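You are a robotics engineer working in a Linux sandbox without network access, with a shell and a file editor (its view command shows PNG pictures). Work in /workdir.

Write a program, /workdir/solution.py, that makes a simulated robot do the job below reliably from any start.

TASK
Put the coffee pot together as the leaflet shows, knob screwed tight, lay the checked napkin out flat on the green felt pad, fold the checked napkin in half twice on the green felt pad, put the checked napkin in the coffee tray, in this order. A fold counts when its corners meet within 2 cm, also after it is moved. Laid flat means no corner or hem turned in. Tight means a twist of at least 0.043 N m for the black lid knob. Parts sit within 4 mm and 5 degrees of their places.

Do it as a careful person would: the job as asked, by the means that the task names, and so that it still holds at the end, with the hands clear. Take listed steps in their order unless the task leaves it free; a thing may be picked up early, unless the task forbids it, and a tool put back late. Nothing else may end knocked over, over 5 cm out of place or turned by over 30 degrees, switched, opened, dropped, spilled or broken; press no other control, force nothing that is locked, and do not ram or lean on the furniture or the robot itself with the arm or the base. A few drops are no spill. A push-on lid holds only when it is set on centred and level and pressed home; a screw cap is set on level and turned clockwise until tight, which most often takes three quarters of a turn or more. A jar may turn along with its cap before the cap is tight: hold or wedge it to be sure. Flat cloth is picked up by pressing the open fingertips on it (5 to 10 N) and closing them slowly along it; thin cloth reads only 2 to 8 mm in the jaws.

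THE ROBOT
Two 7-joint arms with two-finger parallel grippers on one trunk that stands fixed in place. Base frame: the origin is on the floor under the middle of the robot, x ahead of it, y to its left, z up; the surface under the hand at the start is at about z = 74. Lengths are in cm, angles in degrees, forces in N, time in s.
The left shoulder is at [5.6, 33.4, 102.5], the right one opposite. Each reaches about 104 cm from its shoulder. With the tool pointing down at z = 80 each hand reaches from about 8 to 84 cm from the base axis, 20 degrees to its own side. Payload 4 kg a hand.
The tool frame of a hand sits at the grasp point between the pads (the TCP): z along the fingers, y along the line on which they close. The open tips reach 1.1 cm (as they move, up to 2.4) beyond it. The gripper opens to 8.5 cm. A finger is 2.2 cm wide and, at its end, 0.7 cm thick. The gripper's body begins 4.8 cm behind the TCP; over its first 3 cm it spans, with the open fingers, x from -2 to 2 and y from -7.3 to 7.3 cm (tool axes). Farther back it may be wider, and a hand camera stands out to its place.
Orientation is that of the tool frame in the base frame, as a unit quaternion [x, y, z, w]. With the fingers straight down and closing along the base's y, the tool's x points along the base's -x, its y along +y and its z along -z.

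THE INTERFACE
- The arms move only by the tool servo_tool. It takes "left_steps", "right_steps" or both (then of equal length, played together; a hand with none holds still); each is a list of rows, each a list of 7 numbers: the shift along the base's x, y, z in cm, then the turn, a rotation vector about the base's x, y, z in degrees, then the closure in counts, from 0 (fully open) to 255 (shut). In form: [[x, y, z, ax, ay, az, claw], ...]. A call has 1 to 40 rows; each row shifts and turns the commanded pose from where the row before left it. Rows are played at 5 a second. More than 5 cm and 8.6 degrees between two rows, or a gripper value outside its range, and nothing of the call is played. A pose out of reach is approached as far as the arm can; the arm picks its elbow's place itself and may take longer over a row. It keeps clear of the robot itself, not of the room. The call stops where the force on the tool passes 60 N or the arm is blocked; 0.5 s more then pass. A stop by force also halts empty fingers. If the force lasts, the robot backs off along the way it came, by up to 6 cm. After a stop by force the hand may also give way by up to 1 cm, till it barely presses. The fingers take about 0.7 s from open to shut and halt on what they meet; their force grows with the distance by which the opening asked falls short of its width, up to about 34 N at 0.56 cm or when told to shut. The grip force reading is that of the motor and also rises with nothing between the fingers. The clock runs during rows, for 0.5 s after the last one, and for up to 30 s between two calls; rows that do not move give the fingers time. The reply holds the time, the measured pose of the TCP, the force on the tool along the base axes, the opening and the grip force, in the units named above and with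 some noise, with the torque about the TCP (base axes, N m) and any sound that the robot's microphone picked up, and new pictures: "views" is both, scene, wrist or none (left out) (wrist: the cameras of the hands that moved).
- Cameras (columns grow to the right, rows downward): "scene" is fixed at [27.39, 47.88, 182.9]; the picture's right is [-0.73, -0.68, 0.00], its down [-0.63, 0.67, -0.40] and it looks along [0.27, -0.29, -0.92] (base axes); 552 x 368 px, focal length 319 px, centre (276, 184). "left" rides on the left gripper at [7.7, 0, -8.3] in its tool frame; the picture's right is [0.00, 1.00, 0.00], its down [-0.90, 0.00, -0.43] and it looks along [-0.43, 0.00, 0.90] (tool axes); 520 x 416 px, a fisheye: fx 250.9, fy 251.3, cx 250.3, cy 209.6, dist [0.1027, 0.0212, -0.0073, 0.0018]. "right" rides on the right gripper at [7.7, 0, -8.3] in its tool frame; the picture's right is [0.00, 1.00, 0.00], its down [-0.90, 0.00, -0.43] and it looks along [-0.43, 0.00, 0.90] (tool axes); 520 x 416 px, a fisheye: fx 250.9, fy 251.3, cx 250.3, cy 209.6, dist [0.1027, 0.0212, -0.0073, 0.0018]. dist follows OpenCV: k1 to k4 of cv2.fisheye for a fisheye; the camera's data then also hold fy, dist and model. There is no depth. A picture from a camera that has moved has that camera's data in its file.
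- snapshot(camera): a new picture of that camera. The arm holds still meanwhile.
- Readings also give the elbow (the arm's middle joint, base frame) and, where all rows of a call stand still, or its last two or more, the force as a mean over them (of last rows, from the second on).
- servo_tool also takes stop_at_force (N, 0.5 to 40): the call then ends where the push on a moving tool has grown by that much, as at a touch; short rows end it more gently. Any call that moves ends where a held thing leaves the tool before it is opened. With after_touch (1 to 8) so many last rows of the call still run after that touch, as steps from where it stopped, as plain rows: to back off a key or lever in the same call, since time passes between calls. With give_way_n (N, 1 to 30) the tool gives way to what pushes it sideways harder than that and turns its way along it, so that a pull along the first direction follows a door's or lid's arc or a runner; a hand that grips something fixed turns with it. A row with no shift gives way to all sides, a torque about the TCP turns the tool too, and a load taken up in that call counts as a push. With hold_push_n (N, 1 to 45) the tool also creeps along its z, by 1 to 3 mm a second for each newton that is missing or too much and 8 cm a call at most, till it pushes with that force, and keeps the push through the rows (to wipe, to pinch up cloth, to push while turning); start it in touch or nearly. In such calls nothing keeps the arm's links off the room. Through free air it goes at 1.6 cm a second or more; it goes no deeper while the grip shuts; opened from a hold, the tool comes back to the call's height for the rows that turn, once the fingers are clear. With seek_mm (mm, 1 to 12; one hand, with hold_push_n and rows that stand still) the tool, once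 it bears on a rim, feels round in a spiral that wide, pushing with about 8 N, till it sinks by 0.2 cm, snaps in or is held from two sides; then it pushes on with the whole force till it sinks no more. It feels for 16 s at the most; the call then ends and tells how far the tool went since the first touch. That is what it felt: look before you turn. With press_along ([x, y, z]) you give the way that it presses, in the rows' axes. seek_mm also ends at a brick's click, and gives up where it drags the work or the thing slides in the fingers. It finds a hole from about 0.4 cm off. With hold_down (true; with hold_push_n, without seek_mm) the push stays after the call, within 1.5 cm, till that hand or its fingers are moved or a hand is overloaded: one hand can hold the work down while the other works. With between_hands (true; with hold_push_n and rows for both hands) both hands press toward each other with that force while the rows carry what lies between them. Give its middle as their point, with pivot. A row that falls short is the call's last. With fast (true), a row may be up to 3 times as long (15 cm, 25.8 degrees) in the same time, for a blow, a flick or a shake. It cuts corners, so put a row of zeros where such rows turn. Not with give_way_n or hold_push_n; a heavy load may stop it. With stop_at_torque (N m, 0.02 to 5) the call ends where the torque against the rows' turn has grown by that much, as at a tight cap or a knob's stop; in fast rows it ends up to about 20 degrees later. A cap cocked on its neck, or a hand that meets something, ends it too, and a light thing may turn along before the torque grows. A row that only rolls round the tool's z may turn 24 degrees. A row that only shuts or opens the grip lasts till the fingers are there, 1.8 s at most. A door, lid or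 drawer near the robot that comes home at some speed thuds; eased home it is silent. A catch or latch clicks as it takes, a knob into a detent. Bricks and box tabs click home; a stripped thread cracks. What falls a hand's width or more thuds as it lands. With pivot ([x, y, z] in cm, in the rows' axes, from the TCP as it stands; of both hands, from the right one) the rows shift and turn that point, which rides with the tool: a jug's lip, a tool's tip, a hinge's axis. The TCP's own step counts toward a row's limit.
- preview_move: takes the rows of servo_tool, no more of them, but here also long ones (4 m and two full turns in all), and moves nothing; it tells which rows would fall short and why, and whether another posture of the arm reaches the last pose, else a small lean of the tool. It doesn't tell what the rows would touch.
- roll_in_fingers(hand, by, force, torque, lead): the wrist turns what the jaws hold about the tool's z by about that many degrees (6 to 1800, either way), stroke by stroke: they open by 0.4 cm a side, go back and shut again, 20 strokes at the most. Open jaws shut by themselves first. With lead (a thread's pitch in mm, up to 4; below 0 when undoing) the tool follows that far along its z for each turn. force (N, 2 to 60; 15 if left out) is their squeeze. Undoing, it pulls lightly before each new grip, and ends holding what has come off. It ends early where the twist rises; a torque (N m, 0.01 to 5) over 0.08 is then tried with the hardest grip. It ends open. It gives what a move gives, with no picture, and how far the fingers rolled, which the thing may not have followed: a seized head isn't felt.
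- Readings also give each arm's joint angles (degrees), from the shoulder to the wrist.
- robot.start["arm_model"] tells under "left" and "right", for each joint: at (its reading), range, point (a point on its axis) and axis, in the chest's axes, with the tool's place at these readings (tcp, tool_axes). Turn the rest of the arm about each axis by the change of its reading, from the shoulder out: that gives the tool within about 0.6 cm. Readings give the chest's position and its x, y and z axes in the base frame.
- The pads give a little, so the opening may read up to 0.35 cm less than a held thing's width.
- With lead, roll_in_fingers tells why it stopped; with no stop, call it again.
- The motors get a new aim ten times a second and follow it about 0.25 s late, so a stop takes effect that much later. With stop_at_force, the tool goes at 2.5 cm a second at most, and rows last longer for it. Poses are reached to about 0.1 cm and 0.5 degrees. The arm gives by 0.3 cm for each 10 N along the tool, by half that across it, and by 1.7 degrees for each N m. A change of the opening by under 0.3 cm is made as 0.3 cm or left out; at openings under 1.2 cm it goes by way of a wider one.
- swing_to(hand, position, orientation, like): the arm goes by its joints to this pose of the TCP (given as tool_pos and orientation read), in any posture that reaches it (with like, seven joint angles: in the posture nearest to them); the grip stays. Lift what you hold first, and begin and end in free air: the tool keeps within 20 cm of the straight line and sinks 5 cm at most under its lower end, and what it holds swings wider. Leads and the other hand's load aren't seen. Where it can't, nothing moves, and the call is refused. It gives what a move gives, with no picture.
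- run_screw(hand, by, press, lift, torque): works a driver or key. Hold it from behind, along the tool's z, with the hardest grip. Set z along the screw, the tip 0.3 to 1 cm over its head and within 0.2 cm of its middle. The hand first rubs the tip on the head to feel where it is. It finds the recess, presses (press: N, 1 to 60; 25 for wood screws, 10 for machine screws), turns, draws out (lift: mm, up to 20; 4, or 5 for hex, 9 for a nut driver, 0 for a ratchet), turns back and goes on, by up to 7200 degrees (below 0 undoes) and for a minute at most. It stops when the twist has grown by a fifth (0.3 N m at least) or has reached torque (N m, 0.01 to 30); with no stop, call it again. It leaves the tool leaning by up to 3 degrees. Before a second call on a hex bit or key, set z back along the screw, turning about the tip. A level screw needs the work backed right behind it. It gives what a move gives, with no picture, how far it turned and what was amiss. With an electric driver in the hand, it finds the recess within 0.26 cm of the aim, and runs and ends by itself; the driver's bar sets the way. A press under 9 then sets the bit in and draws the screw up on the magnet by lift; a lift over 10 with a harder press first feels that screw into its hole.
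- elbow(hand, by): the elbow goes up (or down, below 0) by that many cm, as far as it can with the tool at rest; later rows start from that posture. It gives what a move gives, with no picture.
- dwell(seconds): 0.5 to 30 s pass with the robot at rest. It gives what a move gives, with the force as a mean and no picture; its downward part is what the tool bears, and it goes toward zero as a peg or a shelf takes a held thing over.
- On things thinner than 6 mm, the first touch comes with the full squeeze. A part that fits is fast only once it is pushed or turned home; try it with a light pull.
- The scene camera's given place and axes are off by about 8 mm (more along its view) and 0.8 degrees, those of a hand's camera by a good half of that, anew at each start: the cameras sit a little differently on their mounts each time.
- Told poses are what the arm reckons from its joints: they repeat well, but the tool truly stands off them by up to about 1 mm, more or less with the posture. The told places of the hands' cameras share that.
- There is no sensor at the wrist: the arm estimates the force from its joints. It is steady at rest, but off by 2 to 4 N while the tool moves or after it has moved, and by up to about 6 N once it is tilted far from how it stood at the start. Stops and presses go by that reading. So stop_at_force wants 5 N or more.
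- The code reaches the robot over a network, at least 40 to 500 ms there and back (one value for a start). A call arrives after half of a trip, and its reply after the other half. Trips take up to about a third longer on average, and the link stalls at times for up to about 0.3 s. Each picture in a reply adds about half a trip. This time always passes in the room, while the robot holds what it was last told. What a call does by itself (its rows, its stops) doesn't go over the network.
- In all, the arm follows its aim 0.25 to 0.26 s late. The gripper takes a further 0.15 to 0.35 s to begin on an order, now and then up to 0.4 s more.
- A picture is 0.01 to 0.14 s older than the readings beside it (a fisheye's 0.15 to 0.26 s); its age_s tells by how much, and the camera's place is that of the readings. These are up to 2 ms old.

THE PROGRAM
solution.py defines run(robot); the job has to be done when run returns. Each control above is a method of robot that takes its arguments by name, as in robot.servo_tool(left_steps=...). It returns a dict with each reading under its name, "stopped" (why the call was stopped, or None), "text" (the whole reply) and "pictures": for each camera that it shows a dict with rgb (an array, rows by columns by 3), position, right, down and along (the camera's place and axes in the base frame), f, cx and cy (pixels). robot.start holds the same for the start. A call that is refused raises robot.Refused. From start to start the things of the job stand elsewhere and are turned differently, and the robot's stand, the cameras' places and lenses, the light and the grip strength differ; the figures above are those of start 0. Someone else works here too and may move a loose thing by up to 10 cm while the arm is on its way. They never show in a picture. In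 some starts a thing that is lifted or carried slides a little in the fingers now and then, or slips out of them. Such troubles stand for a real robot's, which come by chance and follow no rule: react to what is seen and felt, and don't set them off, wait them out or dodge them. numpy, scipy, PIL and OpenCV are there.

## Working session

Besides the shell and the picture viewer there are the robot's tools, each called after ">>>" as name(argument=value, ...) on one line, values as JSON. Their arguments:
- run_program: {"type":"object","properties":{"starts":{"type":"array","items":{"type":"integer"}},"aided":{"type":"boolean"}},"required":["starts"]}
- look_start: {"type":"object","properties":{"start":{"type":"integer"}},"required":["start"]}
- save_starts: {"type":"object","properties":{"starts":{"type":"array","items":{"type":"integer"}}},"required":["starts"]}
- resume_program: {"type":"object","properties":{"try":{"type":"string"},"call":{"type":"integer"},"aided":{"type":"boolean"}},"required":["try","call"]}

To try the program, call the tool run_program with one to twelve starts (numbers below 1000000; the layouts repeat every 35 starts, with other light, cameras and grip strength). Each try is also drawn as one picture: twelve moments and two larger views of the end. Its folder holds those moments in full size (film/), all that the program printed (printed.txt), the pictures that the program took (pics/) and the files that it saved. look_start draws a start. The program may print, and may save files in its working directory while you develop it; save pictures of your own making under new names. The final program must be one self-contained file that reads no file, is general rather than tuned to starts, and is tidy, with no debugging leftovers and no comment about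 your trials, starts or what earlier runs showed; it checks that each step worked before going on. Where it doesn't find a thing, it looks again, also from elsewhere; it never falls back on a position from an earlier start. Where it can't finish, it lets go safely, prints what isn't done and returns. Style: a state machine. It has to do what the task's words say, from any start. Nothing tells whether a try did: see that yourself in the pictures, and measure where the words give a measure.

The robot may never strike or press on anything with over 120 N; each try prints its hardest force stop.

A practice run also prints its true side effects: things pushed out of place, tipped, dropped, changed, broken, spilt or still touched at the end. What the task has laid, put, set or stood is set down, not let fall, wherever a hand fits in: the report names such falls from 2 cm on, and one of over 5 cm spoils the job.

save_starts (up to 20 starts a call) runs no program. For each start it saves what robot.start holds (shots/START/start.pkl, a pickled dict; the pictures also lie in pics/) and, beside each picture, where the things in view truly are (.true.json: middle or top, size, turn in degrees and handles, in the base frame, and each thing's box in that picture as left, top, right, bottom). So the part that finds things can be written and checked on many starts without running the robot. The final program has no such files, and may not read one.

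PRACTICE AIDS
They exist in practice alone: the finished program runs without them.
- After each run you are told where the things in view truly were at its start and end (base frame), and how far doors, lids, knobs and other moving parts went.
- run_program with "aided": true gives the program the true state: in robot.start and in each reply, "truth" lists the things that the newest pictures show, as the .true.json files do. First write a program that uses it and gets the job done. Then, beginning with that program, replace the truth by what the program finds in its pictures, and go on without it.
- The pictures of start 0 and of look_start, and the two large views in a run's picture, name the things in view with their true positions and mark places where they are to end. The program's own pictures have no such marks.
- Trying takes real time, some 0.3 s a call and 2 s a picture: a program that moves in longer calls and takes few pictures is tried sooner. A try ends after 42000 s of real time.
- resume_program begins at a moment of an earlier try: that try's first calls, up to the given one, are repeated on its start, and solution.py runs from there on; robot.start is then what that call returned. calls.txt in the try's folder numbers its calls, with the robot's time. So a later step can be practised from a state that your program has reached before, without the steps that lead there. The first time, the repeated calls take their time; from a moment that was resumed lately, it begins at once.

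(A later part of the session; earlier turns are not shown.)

```bash
cd /workdir; wc -l src/*; cat src/m_job.py
```

```text
   70 src/a_geom.py
  149 src/b_view.py
  253 src/c_arm.py
   96 src/d_table.py
  130 src/e_parts.py
  160 src/f_cloth.py
  440 src/m_job.py
  287 src/n_cloth.py
  295 src/o_fold.py
   66 src/y_run.py
   74 src/z_dev.py
 2020 total


# ---------------------------------------------------------------- the state machine

class Machine:
    """Each state is a method that does one step, checks it and returns the next state."""

    patience = 8

    def __init__(self, rig):
        self.rig, self.room = rig, rig.room
        self.visits = Counter()

    def run(self):
        """Runs from the state begin to the end; False where a state has been tried too often."""
        state = self.begin
        while state is not None:
            self.visits[state.__name__] += 1
            if self.visits[state.__name__] > self.patience:
                with contextlib.suppress(Trouble, self.rig.robot.Refused):
                    self.abandon()
                return False
            try:
                state = state()
            except (Trouble, self.rig.robot.Refused) as trouble:
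                print("%s: %s" % (state.__name__, trouble))
                state = self.recover
        return True

    def abandon(self):
        for arm in self.rig.arms:
            self.free_hand(arm)

    def raise_hand(self, arm, by):
        self.rig.move({arm: [arm.within_reach(arm.goal._replace(pos=arm.pos + by * UP))]}, step=1.5)

    def free_hand(self, arm):
        """Opens the fingers a little and draws them back and up."""
        self.rig.grip(arm, min(arm.gap + 1.5, OPEN))
        self.rig.move({arm: [arm.within_reach(arm.goal._replace(pos=arm.pos - 4 * arm.axes[:, 2]))]}, step=1.5)
        self.raise_hand(arm, 5)

    def search_shift(self, state):
        """Nothing at first; then ever other and wider steps aside, for a state that looks for something."""
        return 4 * min(self.visits[state] - 1, 3) * heading(130 * self.visits[state])

    def view_tray(self, near):
        return self.rig.look(self.rig.right, viewpoint(at(near, TABLE), 40, 0, (30, 0)))

    def sight_tray(self, near):
        tray = find_tray(self.view_tray(near), near, self.room.pad)
        self.room.tray = tray or self.room.tray
        return tray

    def rest_goal(self, arm):
        beside = 0.0 if self.room.pad is None else self.room.pad.centre[1]
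        return Goal(np.array([48.0, beside + 36 * arm.side, TABLE + 34]), attitude(0, (14, 0)), OPEN)

    def park(self, arm):
        if abs(arm.axes[1, 2]) > 0.5:
            self.raise_hand(arm, max(TABLE + 26 - arm.pos[2], 0))
            self.rig.swing(arm, self.rest_goal(arm))
        if norm(arm.pos - self.rest_goal(arm).pos) > 2:
            self.rig.travel(arm, self.rest_goal(arm))
        if abs(arm.joints[2]) > 25:
            self.rig.swing(arm, self.rest_goal(arm))


class Bearings(Machine):
    """Finds the pad and calibrates both hand cameras on it."""

    def begin(self):
        for arm in self.rig.arms:
            self.rig.swing(arm, self.rest_goal(arm))
        return self.seek_pad

    def recover(self):
        return self.begin

    def seek_pad(self):
        ahead = np.array([58.0, (0, 15, -15)[(self.visits["seek_pad"] - 1) % 3], TABLE])
        self.room.pad = find_pad(self.rig.look(self.rig.right, viewpoint(ahead, 44)))
        return self.seek_pad if self.room.pad is None else self.calibrate_camera

    def calibrate_camera(self):
        arm = self.rig.left if self.rig.right.mount.any() else self.rig.right
        middle = at(self.room.pad.centre, PAD_TOP)
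        views = [self.rig.look(arm, viewpoint(middle + [0, aside * arm.side, 0], distance, yaw * arm.side, lean))
                 for aside, distance, yaw, lean in ((10, 36, 80, (8, 0)), (-10, 36, -70, (8, 0)), (0, 42, 0, (14, 0)))]
        mount, pad, misfit = calibrate(views, find_pad(views[-1]) or self.room.pad)
        if misfit > 0.1 or np.abs(mount).max() > 3:
            raise Trouble("the pad's edges do not fit")
        arm.mount, self.room.pad, self.room.napkin = mount, pad, pad.place([-5, -28])
        return self.seek_tray if arm is self.rig.right else None

    def seek_tray(self):
        if not self.sight_tray(self.room.pad.centre + [22, -32] + self.search_shift("seek_tray")):
            return self.seek_tray
        self.park(self.rig.right)
        return self.calibrate_camera


class Assembly(Machine):
    """Stacks the parts on the pot in the leaflet's order with the left hand, and screws the knob tight."""

    def __init__(self, rig):
        super().__init__(rig)
        self.arm = rig.left
        self.stack = [POT]
        self.feet = {}
        self.spout = heading(0)
        self.held = None
        self.sag = 0.0
        self.set_in = self.threaded = False

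    @property
    def part(self):
        return LEAFLET[len(self.stack) - 1]

    @property
    def stack_top(self):
        return TABLE + max(part.seat + part.height for part in self.stack)

    def record(self, part, foot):
        self.feet[part] = foot
        self.room.posts[part.name] = [(foot, part.radius, foot[2] + part.height)]
        if part is POT:
            self.room.posts[part.name] += [(foot[:2] + out * self.spout, 1.5, foot[2] + part.height)
                                           for out in (-8.7, -6.5, 6.5, 8.7)]

    def holding(self, part):
        return self.arm.asked_gap == SHUT and -0.3 < self.arm.gap - part.grasp.width < 0.5

    def held_pose(self):
        """The held part's foot and axis in the base frame."""
        foot, axis = self.held
        return self.arm.pos + self.arm.axes @ foot, self.arm.axes @ axis

    def note_held(self, foot, axis):
        self.held = (foot - self.arm.pos) @ self.arm.axes, axis @ self.arm.axes

    def carrying_goal(self, foot, yaw):
        """The goal that holds the part upright with its foot there."""
        axes = attitude(yaw)
        axis = axes @ self.held[1]
        axes = turn(unit(np.cross(axis, UP)) * np.degrees(np.arccos(np.clip(axis[2], -1, 1)))) @ axes
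        return Goal(foot - axes @ self.held[0], axes, SHUT)

    def carry(self, part, foot, yaw):
        rim = self.held[0] + part.radius * unit(np.cross(at(heading(np.arange(0, 360, 30)), 0), self.held[1]))
        self.rig.travel(self.arm, self.carrying_goal(foot, yaw), rim, (part.name,), step=3)

    def grasp_goal(self, part):
        """The most upright grasp of the part that the arm reaches with room around the hand."""
        foot, grasp, arm = self.feet[part], part.grasp, self.arm
        options = []
        for swing, side, tilt in itertools.product(range(-140, 141, 20), (1, -1), (0, 8, 16, 24)):
            yaw = bearing(arm.outward(foot)) + swing
            axes = attitude(yaw, tilt * heading(yaw))
            tips = foot + at(side * grasp.radius * heading(yaw + 90), part.height - grasp.depth + tilt / 90)
            goal = Goal(tips - tip_length(grasp.width) * axes[:, 2], axes, grasp.gap)
            room = self.room.clearance(arm.outline(goal), self.beneath(part))
            slack = arm.slack(goal._replace(pos=goal.pos + 4 * UP))
            options.append((min(room, 3) + 5 * min(slack, 0.3) - tilt / 16 - abs(swing) / 200, goal))
        return max(options, key=lambda option: option[0])[1]

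    def beneath(self, part):
        """The names of the part and of those that it stands on."""
        return [other.name for other, foot in self.feet.items() if norm((foot - self.feet[part])[:2]) < 3]

    def sight(self, view, part, half):
        """Looks for the part around where it was; how far it has moved, or None if it is not there."""
        foot = self.feet[part]
        sighting = find_part([view], part, foot, half, foot[2])
        note("sight", part.name, sighting.foot, sighting.quality)
        if sighting.quality < part.ring.least:
            return None
        self.record(part, sighting.foot)
        return norm(sighting.foot - foot)

    def take(self, part):
        """Grips the part, unless a look on the way shows that it stands elsewhere."""
        rig, arm = self.rig, self.arm
        goal = self.grasp_goal(part)
        grip = goal.pos - self.feet[part]
        on_table = self.feet[part][2] < TABLE + 1
        hovers = [Goal(part.height * UP - 4.5 * goal.axes[:, 2], goal.axes, OPEN),
                  goal._replace(pos=grip + (part.grasp.depth + 0.8) * UP)]
        for hover in hovers:
            hover = arm.within_reach(hover._replace(pos=self.feet[part] + hover.pos))
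            if hover.gap == OPEN and (not on_table or self.room.clearance(arm.outline(hover), [part.name]) < 1.5):
                continue
            rig.travel(arm, hover if on_table else hover._replace(pos=hover.pos + 2.5 * UP))
            moved = self.sight(rig.picture(arm), part, 3) if on_table else 0
            if moved is None or moved > 0.7:
                raise Trouble("the %s is not where it was" % part.name)
        goal = goal._replace(pos=self.feet[part] + grip)
        rig.go({arm: [goal._replace(pos=at(goal.pos, arm.pos[2] - 0.4)), goal]}, stop_at_force=10)
        rig.grip(arm, SHUT)
        if not self.holding(part):
            raise Trouble("the jaws read %.1f cm on the %s" % (arm.gap, part.name))
        across = (self.feet[part] - arm.pos) @ arm.axes[:, 1]
        self.note_held(self.feet[part] + arm.axes[:, 1] * (np.sign(across) * part.grasp.radius - across), UP)
        self.sag = sag_of(rig.picture(arm), part, self.held_pose()[0])
        note("gripped", part.name, arm.gap, "nominal", err(part, self.held_pose()[0] + part.height / 2 * UP, arm), self.sag)

    def lower(self, *feet):
        """Lowers the held part's foot through these places till it is borne; how far short it stopped."""
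        arm = self.arm
        grip = arm.pos - self.held_pose()[0]
        for _ in range(2):
            ahead = [foot for foot in feet[:-1] if foot[2] < self.held_pose()[0][2]] + [feet[-1]]
            self.rig.move({arm: [Goal(foot + grip) for foot in ahead]}, step=0.3, stop_at_force=7)
            if self.held_pose()[0][2] - feet[-1][2] < 0.15:
                break
        return self.held_pose()[0][2] - feet[-1][2]

    def let_go(self, part):
        foot = self.held_pose()[0]
        self.rig.grip(self.arm, part.grasp.width + 1.4)
        self.held = None
        self.record(part, foot)
        rise = part.grasp.depth + (3.5 if part is TAMPER else 1.5)
        self.raise_hand(self.arm, rise + 0.5)

    def look_down_on(self, part):
        target = at(self.feet[POT], max(self.stack_top, TABLE + part.seat + part.height))
        return self.rig.look(self.arm, viewpoint(target, 23, bearing(self.arm.outward(target))))

    # The states.

    def begin(self):
        return self.survey

    def recover(self):
        if self.held is not None and self.holding(self.part):
            return self.set_aside
        self.held = None
        self.free_hand(self.arm)
        if self.threaded:
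            return self.screw
        near_stack = POT in self.feet and norm((self.arm.pos - self.feet[POT])[:2]) < 10
        return self.inspect if near_stack else self.survey

    def abandon(self):
        if self.held is not None and self.holding(self.part):
            self.set_aside()
        super().abandon()

    def survey(self):
        middle = self.room.pad.centre + [0, 40]
        shift = 4 * heading(130 * self.visits["survey"]) * (self.visits["survey"] > 1)
        views = [self.rig.look(self.arm, viewpoint(at(middle + shift + offset, TABLE), 40, 0, lean))
                 for offset, lean in (((-8, -4), (14, 0)), ((10, -2), (25, 0)), ((0, 12), (14, 10)))]
        found = []
        for part in (POT, LID, CHAMBER, SIEVE, TAMPER, KNOB):
            if part in self.stack[1:]:
                continue
            shown = self.topmost if part is POT else part
            sighting = find_part(views, shown, middle, 32, TABLE + shown.seat * (part is POT), found)
            note("survey", part.name, sighting.foot, sighting.quality)
            if sighting.quality < shown.ring.least:
                if part in (POT, self.part):
                    return self.survey
                continue
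            found.append((part, at(sighting.foot, TABLE if part is POT else self.room.ground(sighting.foot))))
            if part is POT:
                self.spout = spout_line(views, found[0][1])
                self.shift_stack(shown, sighting.foot)
            else:
                self.record(*found[-1])
        return self.measure_pot if len(self.stack) == 1 else self.pick

    @property
    def topmost(self):
        return max(self.stack, key=lambda part: part.seat + part.height)

    def shift_stack(self, part, foot):
        """Follows the whole stack if one of its parts shows that it has been moved."""
        if POT not in self.feet:
            self.record(POT, foot)
        shift = at(foot - self.feet[part], 0)
        if norm(shift) > 0.6:
            for member in self.stack:
                self.record(member, self.feet[member] + shift)
        return norm(shift) > 0.6

    def measure_pot(self):
        moved = self.sight(self.look_down_on(POT), POT, 3)
        if moved is None:
            return self.survey
        return self.draw_pot if norm(self.overreach()) > 0.6 else self.pick

    def overreach(self):
        """The shift of the pot that lets an upright hand work on top of the stack."""
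        top = Goal(at(self.feet[POT], TABLE + 26), attitude(0))
        return self.arm.within_reach(top).pos - top.pos

    def draw_pot(self):
        shift = self.overreach()
        self.take(POT)
        start = self.arm.pos + 0.6 * UP
        self.rig.move({self.arm: [Goal(start), Goal(start + shift + 0.5 * unit(shift))]}, step=0.5)
        self.lower(at(self.held_pose()[0], TABLE))
        self.let_go(POT)
        self.record(POT, at(self.feet[POT], TABLE))
        return self.measure_pot

    def pick(self):
        if self.part not in self.feet:
            return self.survey
        self.take(self.part)
        self.rig.go({self.arm: [Goal(self.arm.pos + 2.5 * UP)]}, step=1)
        if self.part is KNOB and self.held[1][2] > -0.998:
            return self.set_aside
        return self.offer

    def set_aside(self):
        """Stands the part on the pad, to take it afresh."""
        spot = at(self.room.pad.centre + [-4, 4], PAD_TOP)
        self.carry(self.part, spot + 2 * UP, 0)
        self.lower(spot)
        self.let_go(self.part)
        self.record(self.part, spot)
        return self.survey

    def offer(self):
        """Holds the part just short of the stack, where one picture shows both."""
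        part, outward = self.part, self.arm.outward(self.feet[POT])
        self.carry(part, at(self.feet[POT][:2] - 8.5 * outward, self.stack_top + 2.5), bearing(outward))
        if not self.holding(part):
            raise Trouble("the %s has slipped out" % part.name)
        view = self.rig.picture(self.arm)
        below = find_part([view], self.topmost, self.feet[self.topmost], 11, self.feet[self.topmost][2])
        note("below", below.foot - self.feet[self.topmost], below.quality)
        if below.quality < self.topmost.ring.least:
            raise Trouble("the pot is not where it was")
        if self.shift_stack(self.topmost, below.foot):
            return self.set_aside if part is CHAMBER and norm(self.overreach()) > 0.6 else self.offer
        slid = sag_of(view, part, self.held_pose()[0]) - self.sag
        note("slid", slid)
        if slid > 0.3 and part is not KNOB:
            self.note_held(self.held_pose()[0] - slid * UP, UP)
        self.record(self.topmost, below.foot if self.topmost is not POT else (below.foot + self.feet[POT]) / 2)
        note("held", part.name, self.arm.gap, "nominal", err(part, self.held_pose()[0] + part.height / 2 * UP, self.arm))
        return self.start_thread if part is KNOB else self.seat

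    def seat(self):
        """Enters the mouth below at its middle, and comes to rest on the pot's axis."""
        part, arm = self.part, self.arm
        mouth = at(self.feet[self.topmost], self.stack_top)
        over = self.carrying_goal(mouth + 2 * UP, bearing(arm.outward(mouth)))
        self.rig.go({arm: [over]}, step=2, rest=1)
        short = self.lower(mouth + 0.3 * UP, mouth - 0.3 * UP, at(self.feet[POT], TABLE + part.seat + 0.2),
                           at(self.feet[POT], TABLE + part.seat))
        note("short", short)
        if short > (2.0 if part is TAMPER else 0.45):
            self.rig.move({arm: [over]}, step=1)
            return self.offer if self.visits["seat"] % 2 else self.set_aside
        self.let_go(part)
        self.set_in = True
        return self.inspect

    def inspect(self):
        """Looks whether the part sits in its place, or lies on top of the stack."""
        part = self.part
        view = self.look_down_on(part)
        shown = part._replace(ring=TAMPER_HEAD) if part is TAMPER else part
        seated = find_part([view], shown, self.feet[POT], 2, TABLE + part.seat)
        note("inspect", part.name, seated.foot - self.feet[POT], seated.quality, "ERR", err(part, seated.foot + part.height / 2 * UP))
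        if self.set_in and seated.quality > shown.ring.least and norm((seated.foot - self.feet[POT])[:2]) < 0.35:
            self.record(part, seated.foot)
            self.stack.append(part)
            self.visits.clear()
            self.set_in = False
            return None if part is KNOB else self.pick
        self.set_in = False
        if self.threaded:
            return self.screw
        atop = find_part([view], part, self.feet[POT], 5, self.stack_top)
        best = max(seated, atop, key=lambda sighting: sighting.quality)
        note("atop", atop.foot - self.feet[POT], atop.quality)
        if best.quality < part.ring.least:
            return self.survey
        self.record(part, best.foot)
        return self.pick

    def twist(self, angle, push):
        """Turns the knob clockwise while pressing, so that friction holds the lid."""
        count = int(angle / 12) + 1
        row = [0.0, 0.0, 0.0, *map(float, self.arm.axes[:, 2] * angle / count), counts(SHUT)]
        stopped = self.rig.play({self.arm: [[0.0] * 6 + [counts(SHUT)]] * 3 + [row] * count}, hold_push_n=push)
        if stopped:
            raise Trouble(stopped)

    def start_thread(self):
        """Sets the knob on the stud and gives it a first turn; it has caught if the lid then rises with it."""
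        rig, arm, lid = self.rig, self.arm, self.feet[LID]
        over = self.carrying_goal(at(lid, self.stack_top + 1.5), bearing(arm.outward(lid)) + STROKE / 2)
        rig.go({arm: [over._replace(pos=at(arm.pos, over.pos[2])), over]}, step=2)
        rig.settle(arm, over)
        short = self.lower(at(lid, TABLE + KNOB.seat + THREAD))
        note("short", short)
        if short > 0.2 or self.visits["start_thread"] > 1:
            rig.play({arm: [[0.0] * 6 + [counts(SHUT)]] * 3}, hold_push_n=6, seek_mm=3)
        self.twist(STROKE, 5)
        low, sag = arm.pos, sag_of(rig.picture(arm), LID, lid)
        rig.settle(arm, Goal(low + 0.7 * UP), step=0.5)
        risen = sag - sag_of(rig.picture(arm), LID, lid)
        note("risen", risen, arm.pos - low)
        if risen < 0.3:
            return self.offer
        rig.move({arm: [Goal(low + 0.1 * UP)]}, step=0.3)
        self.held, self.threaded = None, True
        return self.screw

    def screw(self):
        """Runs the knob down with a turn to spare, then presses harder: the lid slips only above the wanted twist."""
        rig, arm = self.rig, self.arm
        grip = at(self.feet[POT], TABLE + KNOB.seat + KNOB.height - 1.2 + tip_length(KNOB.grasp.width))
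        middle, loose = bearing(arm.outward(grip)), KNOB.grasp.width + 1.7
        if norm(arm.pos - grip) > 2:
            rig.travel(arm, Goal(grip + 2.5 * UP, attitude(middle), loose))
        for angle, push in [(STROKE, 5)] * 6 + [(45, 12)] * 2:
            rig.grip(arm, loose)
            rig.move({arm: [Goal(grip + push / 15 * UP, attitude(middle + angle / 2))]})
            rig.settle(arm, Goal(grip))
            rig.grip(arm, SHUT)
            if not self.holding(KNOB):
                self.threaded = False
                raise Trouble("the knob is not on the lid")
            self.twist(angle, push)
        self.note_held(at(grip, TABLE + KNOB.seat), UP)
        self.let_go(KNOB)
        self.set_in = True
        return self.inspect


STROKE = 220
THREAD = 0.3
```

```bash
cd /workdir; cat src/c_arm.py; cat dev/lg.sh dev/rng.sh dev/x_full.py dev/mk.sh
```

```text
# ---------------------------------------------------------------- arms

WRIST_AND_CAMERA = np.concatenate([box_points((5.0, 10.3), (-2.5, 2.5), (-13.0, -7.0)),
                                   box_points((4.0, 8.0), (-4.5, 4.5), (-22.0, -15.0))]
                                  + [at(4.6 * heading(np.arange(0, 360, 45)), z) for z in range(-35, -10, 4)])


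class Trouble(Exception):
    """A step did not go as planned."""


class Spoilt(Exception):
    """The napkin is in disorder, and has to be laid out anew."""


def counts(gap):
    return float(np.clip(255 * (1 - gap / OPEN), 0, 255))


class Arm:
    """One arm's latest readings, and what it can reach."""

    def __init__(self, name, start):
        self.name = name
        self.side = 1 if name == "left" else -1
        model = start["arm_model"][name]
        joints = np.array(model["point"], float)
        self.shoulder = np.array(start["chest position"]) + at(joints[0], joints[1][2])
        self.upper, self.fore = norm(joints[3] - joints[1]), norm(joints[5] - joints[3])
        self.hand = norm(np.array(model["tcp"]) - joints[5])
        self.mount = np.zeros(6)
        self.read(start)
        self.asked_gap = self.gap if start[name + "_grip_force"] < 5 else SHUT

    def read(self, reply):
        self.pos = np.array(reply[self.name + "_tool_pos"], float)
        self.axes = Rotation.from_quat(reply[self.name + "_orientation"]).as_matrix()
        self.force = np.array(reply[self.name + "_contact_force"], float)
        self.torque = np.array(reply[self.name + "_torque"], float)
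        self.gap = reply[self.name + "_finger_gap"]
        self.joints = np.array(reply[self.name + "_joint angles"], float)

    @property
    def goal(self):
        return Goal(self.pos, self.axes, self.asked_gap)

    @property
    def fingertips(self):
        return self.pos + tip_length(self.gap) * self.axes[:, 2]

    def outward(self, point):
        return unit(np.asarray(point)[:2] - self.shoulder[:2])

    def unwound(self, yaw, pos, lean=(0.0, 0.0)):
        """The same yaw, within the half turn that the wrist has on either side."""
        axes = attitude(0.0, lean)
        elbow, wrist = self.forearm(Goal(at(pos, pos[2] if len(pos) > 2 else TABLE), axes))
        middle = -bearing((wrist - elbow) @ axes)
        return middle + wrap(yaw - middle)

    def forearm(self, goal):
        """Where elbow and wrist are at the goal, with the elbow up."""
        wrist = goal.pos - self.hand * goal.axes[:, 2]
        span = wrist - self.shoulder
        along = (norm(span) ** 2 + self.upper ** 2 - self.fore ** 2) / (2 * norm(span))
        lift = np.cross(unit(span), unit(np.cross(UP, span)))
        return self.shoulder + along * unit(span) + np.sqrt(max(self.upper ** 2 - along ** 2, 0)) * lift, wrist

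    def posture(self, goal):
        """The joint angles at the goal, with the elbow up."""
        elbow, wrist = self.forearm(goal)
        upper, fore, tool = unit(elbow - self.shoulder), unit(wrist - elbow), goal.axes[:, 2]
        out = at(self.outward(wrist), 0)
        left = np.cross(UP, out)
        pitches = [bearing([link[2], link @ out]) % 360 for link in (upper, fore)]
        twists = -self.side * np.array([bearing(out), -bearing([tool @ np.cross(left, fore), tool @ left]), bearing(fore @ goal.axes)])
        return [twists[0], wrap(pitches[0]), 0, wrap(pitches[1] - pitches[0]), twists[1], np.degrees(np.arccos(tool @ fore)), twists[2]]

    def slack(self, goal):
        """Margin to the arm's nearest limit; 3 degrees count as 1 cm."""
        elbow, wrist = self.forearm(goal)
        span = wrist - self.shoulder
        forearm = unit(wrist - elbow) @ goal.axes
        bend, roll = np.degrees(np.arccos(np.clip(forearm[2], -1, 1))), abs(bearing(forearm))
        return min(self.upper + self.fore - 0.5 - norm(span), norm(span) - 25, norm(span[:2]) - 18,
                   (113 - bend) / 3, (bend - 12) / 3, (165 - roll) / 3)

    def outline(self, goal, load=None):
        """Points on forearm and hand at the goal, and on the load, which is given in the tool frame."""
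        local = np.concatenate(gripper_solids(goal.gap) + [WRIST_AND_CAMERA] + ([] if load is None else [load]))
        forearm = np.linspace(*self.forearm(goal), 7)[:, None] + 4.5 * np.r_[np.eye(3), -np.eye(3)]
        return np.r_[goal.pos + local @ goal.axes.T, forearm.reshape(-1, 3)]

    def within_reach(self, goal):
        """The goal, drawn in toward the shoulder if the arm is too short for it."""
        span = goal.pos - self.hand * goal.axes[:, 2] - self.shoulder
        level = np.sqrt(max((self.upper + self.fore - 1.0) ** 2 - span[2] ** 2, 0))
        return goal._replace(pos=goal.pos - at(unit(span[:2]), 0) * max(norm(span[:2]) - level, 0))


def goals_between(arm, start, goal, count):
    """Even steps from one full goal to another, turning the way that the wrist allows."""
    ends = []
    for end in (start, goal):
        yaw, lean = yaw_and_lean(end.axes)
        ends.append(np.r_[end.pos, arm.unwound(yaw, end.pos, lean), lean, end.gap])
    return [Goal(step[:3], attitude(step[3], step[4:6]), step[6]) for step in np.linspace(*ends, count + 1)]


def rows_between(arm, start, goal, count):
    return [[*map(float, then.pos - now.pos), *map(float, rotvec_of(then.axes @ now.axes.T)), counts(then.gap)]
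            for now, then in itertools.pairwise(goals_between(arm, start, goal, count))]


def room_between(goals):
    """The room between the two arms at {arm: goal}, beyond what the robot keeps between its links."""
    if len(goals) < 2:
        return np.inf
    hands = [arm.outline(goal)[::2] for arm, goal in goals.items()]
    links = [np.concatenate([np.linspace(*ends, 12) for ends in itertools.pairwise(
        [arm.shoulder, *arm.forearm(goal), goal.pos - 14 * goal.axes[:, 2]])]) for arm, goal in goals.items()]
    return min(norm(hands[0][:, None] - hands[1]).min() - 2.3, norm(links[0][:, None] - links[1]).min() - 15)


class Room:
    """Where things were last seen. The hands must keep clear of posts (upright cylinders), the leaflet and the tray's walls."""

    def __init__(self):
        self.pad = self.tray = self.napkin = None
        self.posts = {}

    def ground(self, xy):
        return PAD_TOP if self.pad.beyond(xy) < 0 else TRAY_FLOOR if self.tray.beyond(xy) < 0 else TABLE

    def clearance(self, points, ignore=()):
        least = 10.0
        for name, posts in self.posts.items():
            for xy, radius, top in () if name in ignore else posts:
                aside, above = norm(points[:, :2] - xy[:2]) - radius, points[:, 2] - top
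                least = min(least, np.maximum(aside, above).min())
        if self.pad is not None:
            x, y, z = (points - at(self.pad.centre, TABLE)).T
            least = min(least, np.max([25 + 0.35 * z - x, np.abs(y - 18) - 30, z - 27], 0).min())
        if self.tray is not None and "tray" not in ignore:
            least = min(least, np.maximum(np.abs(self.tray.beyond(points) + 0.3) - 0.3, points[:, 2] - TRAY_RIM).min())
        return least


class Rig:
    """The robot's controls, in terms of goals in the base frame."""

    def __init__(self, robot):
        self.robot = robot
        self.room = Room()
        self.left, self.right = self.arms = Arm("left", robot.start), Arm("right", robot.start)

    def other(self, arm):
        return self.right if arm is self.left else self.left

    def call(self, control, **arguments):
        reply = getattr(self.robot, control)(**arguments)
        for arm in self.arms:
            arm.read(reply)
        return reply

    def play(self, rows, **options):
        """Plays {arm: rows}; returns why the robot stopped early, or None."""
        for first in range(0, len(next(iter(rows.values()))), 40):
            batch = {arm: own[first:first + 40] for arm, own in rows.items()}
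            reply = self.call("servo_tool", **{arm.name + "_steps": own for arm, own in batch.items()}, **options)
            for arm, own in batch.items():
                arm.asked_gap = OPEN * (1 - own[-1][6] / 255)
            if reply["stopped"]:
                return reply["stopped"]
        return None

    def move(self, paths, step=4.5, rest=0, **options):
        """Leads each arm of {arm: goals} through its goals, in step; what a goal leaves out stays."""
        now = {arm: arm.goal for arm in paths}
        rows = {arm: [] for arm in paths}
        for goals in zip(*paths.values()):
            then = {arm: Goal(*(old if new is None else new for old, new in zip(now[arm], goal)))
                    for arm, goal in zip(paths, goals)}
            trial = np.concatenate([rows_between(arm, now[arm], then[arm], 4) for arm in paths])
            count = int(4 * max(norm(trial[:, :3]).max() / step, norm(trial[:, 3:6]).max() / min(3 * step, 8))) + 1
            for arm in paths:
                rows[arm] += rows_between(arm, now[arm], then[arm], count)
            now = then
        for arm in paths:
            rows[arm] += [[0.0] * 6 + [counts(now[arm].gap)]] * rest
        stopped = self.play(rows, **options)
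        if not stopped and any(norm(arm.pos - now[arm].pos) > 1.0 for arm in paths):
            return "the move fell short"
        return stopped

    def go(self, paths, **options):
        """A move that has to arrive."""
        stopped = self.move(paths, **options)
        if stopped:
            raise Trouble(stopped)

    def settle(self, arm, goal, step=1.0):
        """Ends exactly at the goal: after a push, the first move is off by what the arm gave."""
        for _ in range(3):
            self.move({arm: [goal]}, step=step, rest=1)
            if norm(arm.pos - goal.pos) < 0.12:
                break

    def route(self, arm, goal, load=None, ignore=()):
        """Goals that lead up, across and down to the goal, as low as what stands between allows."""
        def margin(here):
            return min(self.room.clearance(arm.outline(here, load), ignore), arm.slack(here) + 2, 2.0)

        def worst(start, end):
            return min(map(margin, goals_between(arm, start, end, 5 + int(norm(end.pos - start.pos) / 3))))

        start = arm.goal
        if margin(goal) > 0.3 and arm.slack(goal) > -0.6:
            for height in min(start.pos[2], goal.pos[2]) + np.arange(0, 40, 3.0):
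                first, second = (arm.within_reach(end._replace(pos=at(end.pos, max(end.pos[2], height))))
                                 for end in (start, goal))
                if (worst(first, second) > max(min(margin(start), margin(goal)) - 0.3, 0.3)
                        and worst(start, first) > min(margin(start) - 0.3, 0.5) and worst(second, goal) > 0.3):
                    return [first, second, goal]
        raise Trouble("no clear way for the %s hand" % arm.name)

    def travel(self, arm, goal, load=None, ignore=(), step=4.5):
        self.go({arm: self.route(arm, goal, load, ignore)}, step=step, rest=2)

    def look(self, arm, goal):
        self.travel(arm, arm.within_reach(goal))
        return self.picture(arm)

    def grip(self, arm, gap):
        return self.play({arm: [[0.0] * 6 + [counts(gap)]]})

    def swing(self, arm, goal):
        """Goes by the joints to the goal, with the elbow up."""
        self.call("swing_to", hand=arm.name, position=[float(c) for c in goal.pos],
                  orientation=[float(c) for c in Rotation.from_matrix(goal.axes).as_quat()],
                  like=[float(angle) for angle in arm.posture(goal)])

    def picture(self, arm):
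        return View(self.robot.snapshot(camera=arm.name)["pictures"][arm.name], arm)


def viewpoint(target, distance, yaw=0.0, lean=None):
    """A goal that shows the target in the middle of the part of the picture that the fingers leave free."""
    axes = attitude(yaw, 14 * heading(yaw) if lean is None else lean)
    sight = np.array([-np.sin(np.radians(14)), 0.0, np.cos(np.radians(14))])
    return Goal(target - axes @ (CAMERA_AT + distance * sight), axes, OPEN)
#!/bin/bash
# compact log: lg.sh run [width]
grep -v ' pic ' /workdir/runs/$1/log.txt -h | sed -e 's/servo_tool//; s/ q\[[^]]*\]//g; s/|[0-9]*\] */] /; s/, /,/g; s/  */ /g' -e "s/'//g" | cut -c1-${2:-200}
#!/bin/bash
# rng.sh RUN from to [width]
/workdir/dev/lg.sh $1 ${4:-190} | awk -v a=$2 -v b=$3 '{ if (match($0,/#[0-9]+ /)) n=substr($0,RSTART+1,RLENGTH-2)+0 } n>=a && n<=b {print}'

PICS=1
_sp=Job.spread
def spread(self): keep(self.rig); return _sp(self)
Job.spread=spread; Job.patience=3
#!/bin/bash
# usage: mk.sh [experiment files]  -> dev build of solution.py
cd /workdir; cat $(ls src/[a-y]_*.py) "$@" src/z_dev.py > solution.py; cat $(ls src/[a-y]_*.py) > dev/lib.py; python3 -m py_compile solution.py && wc -l solution.py
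```

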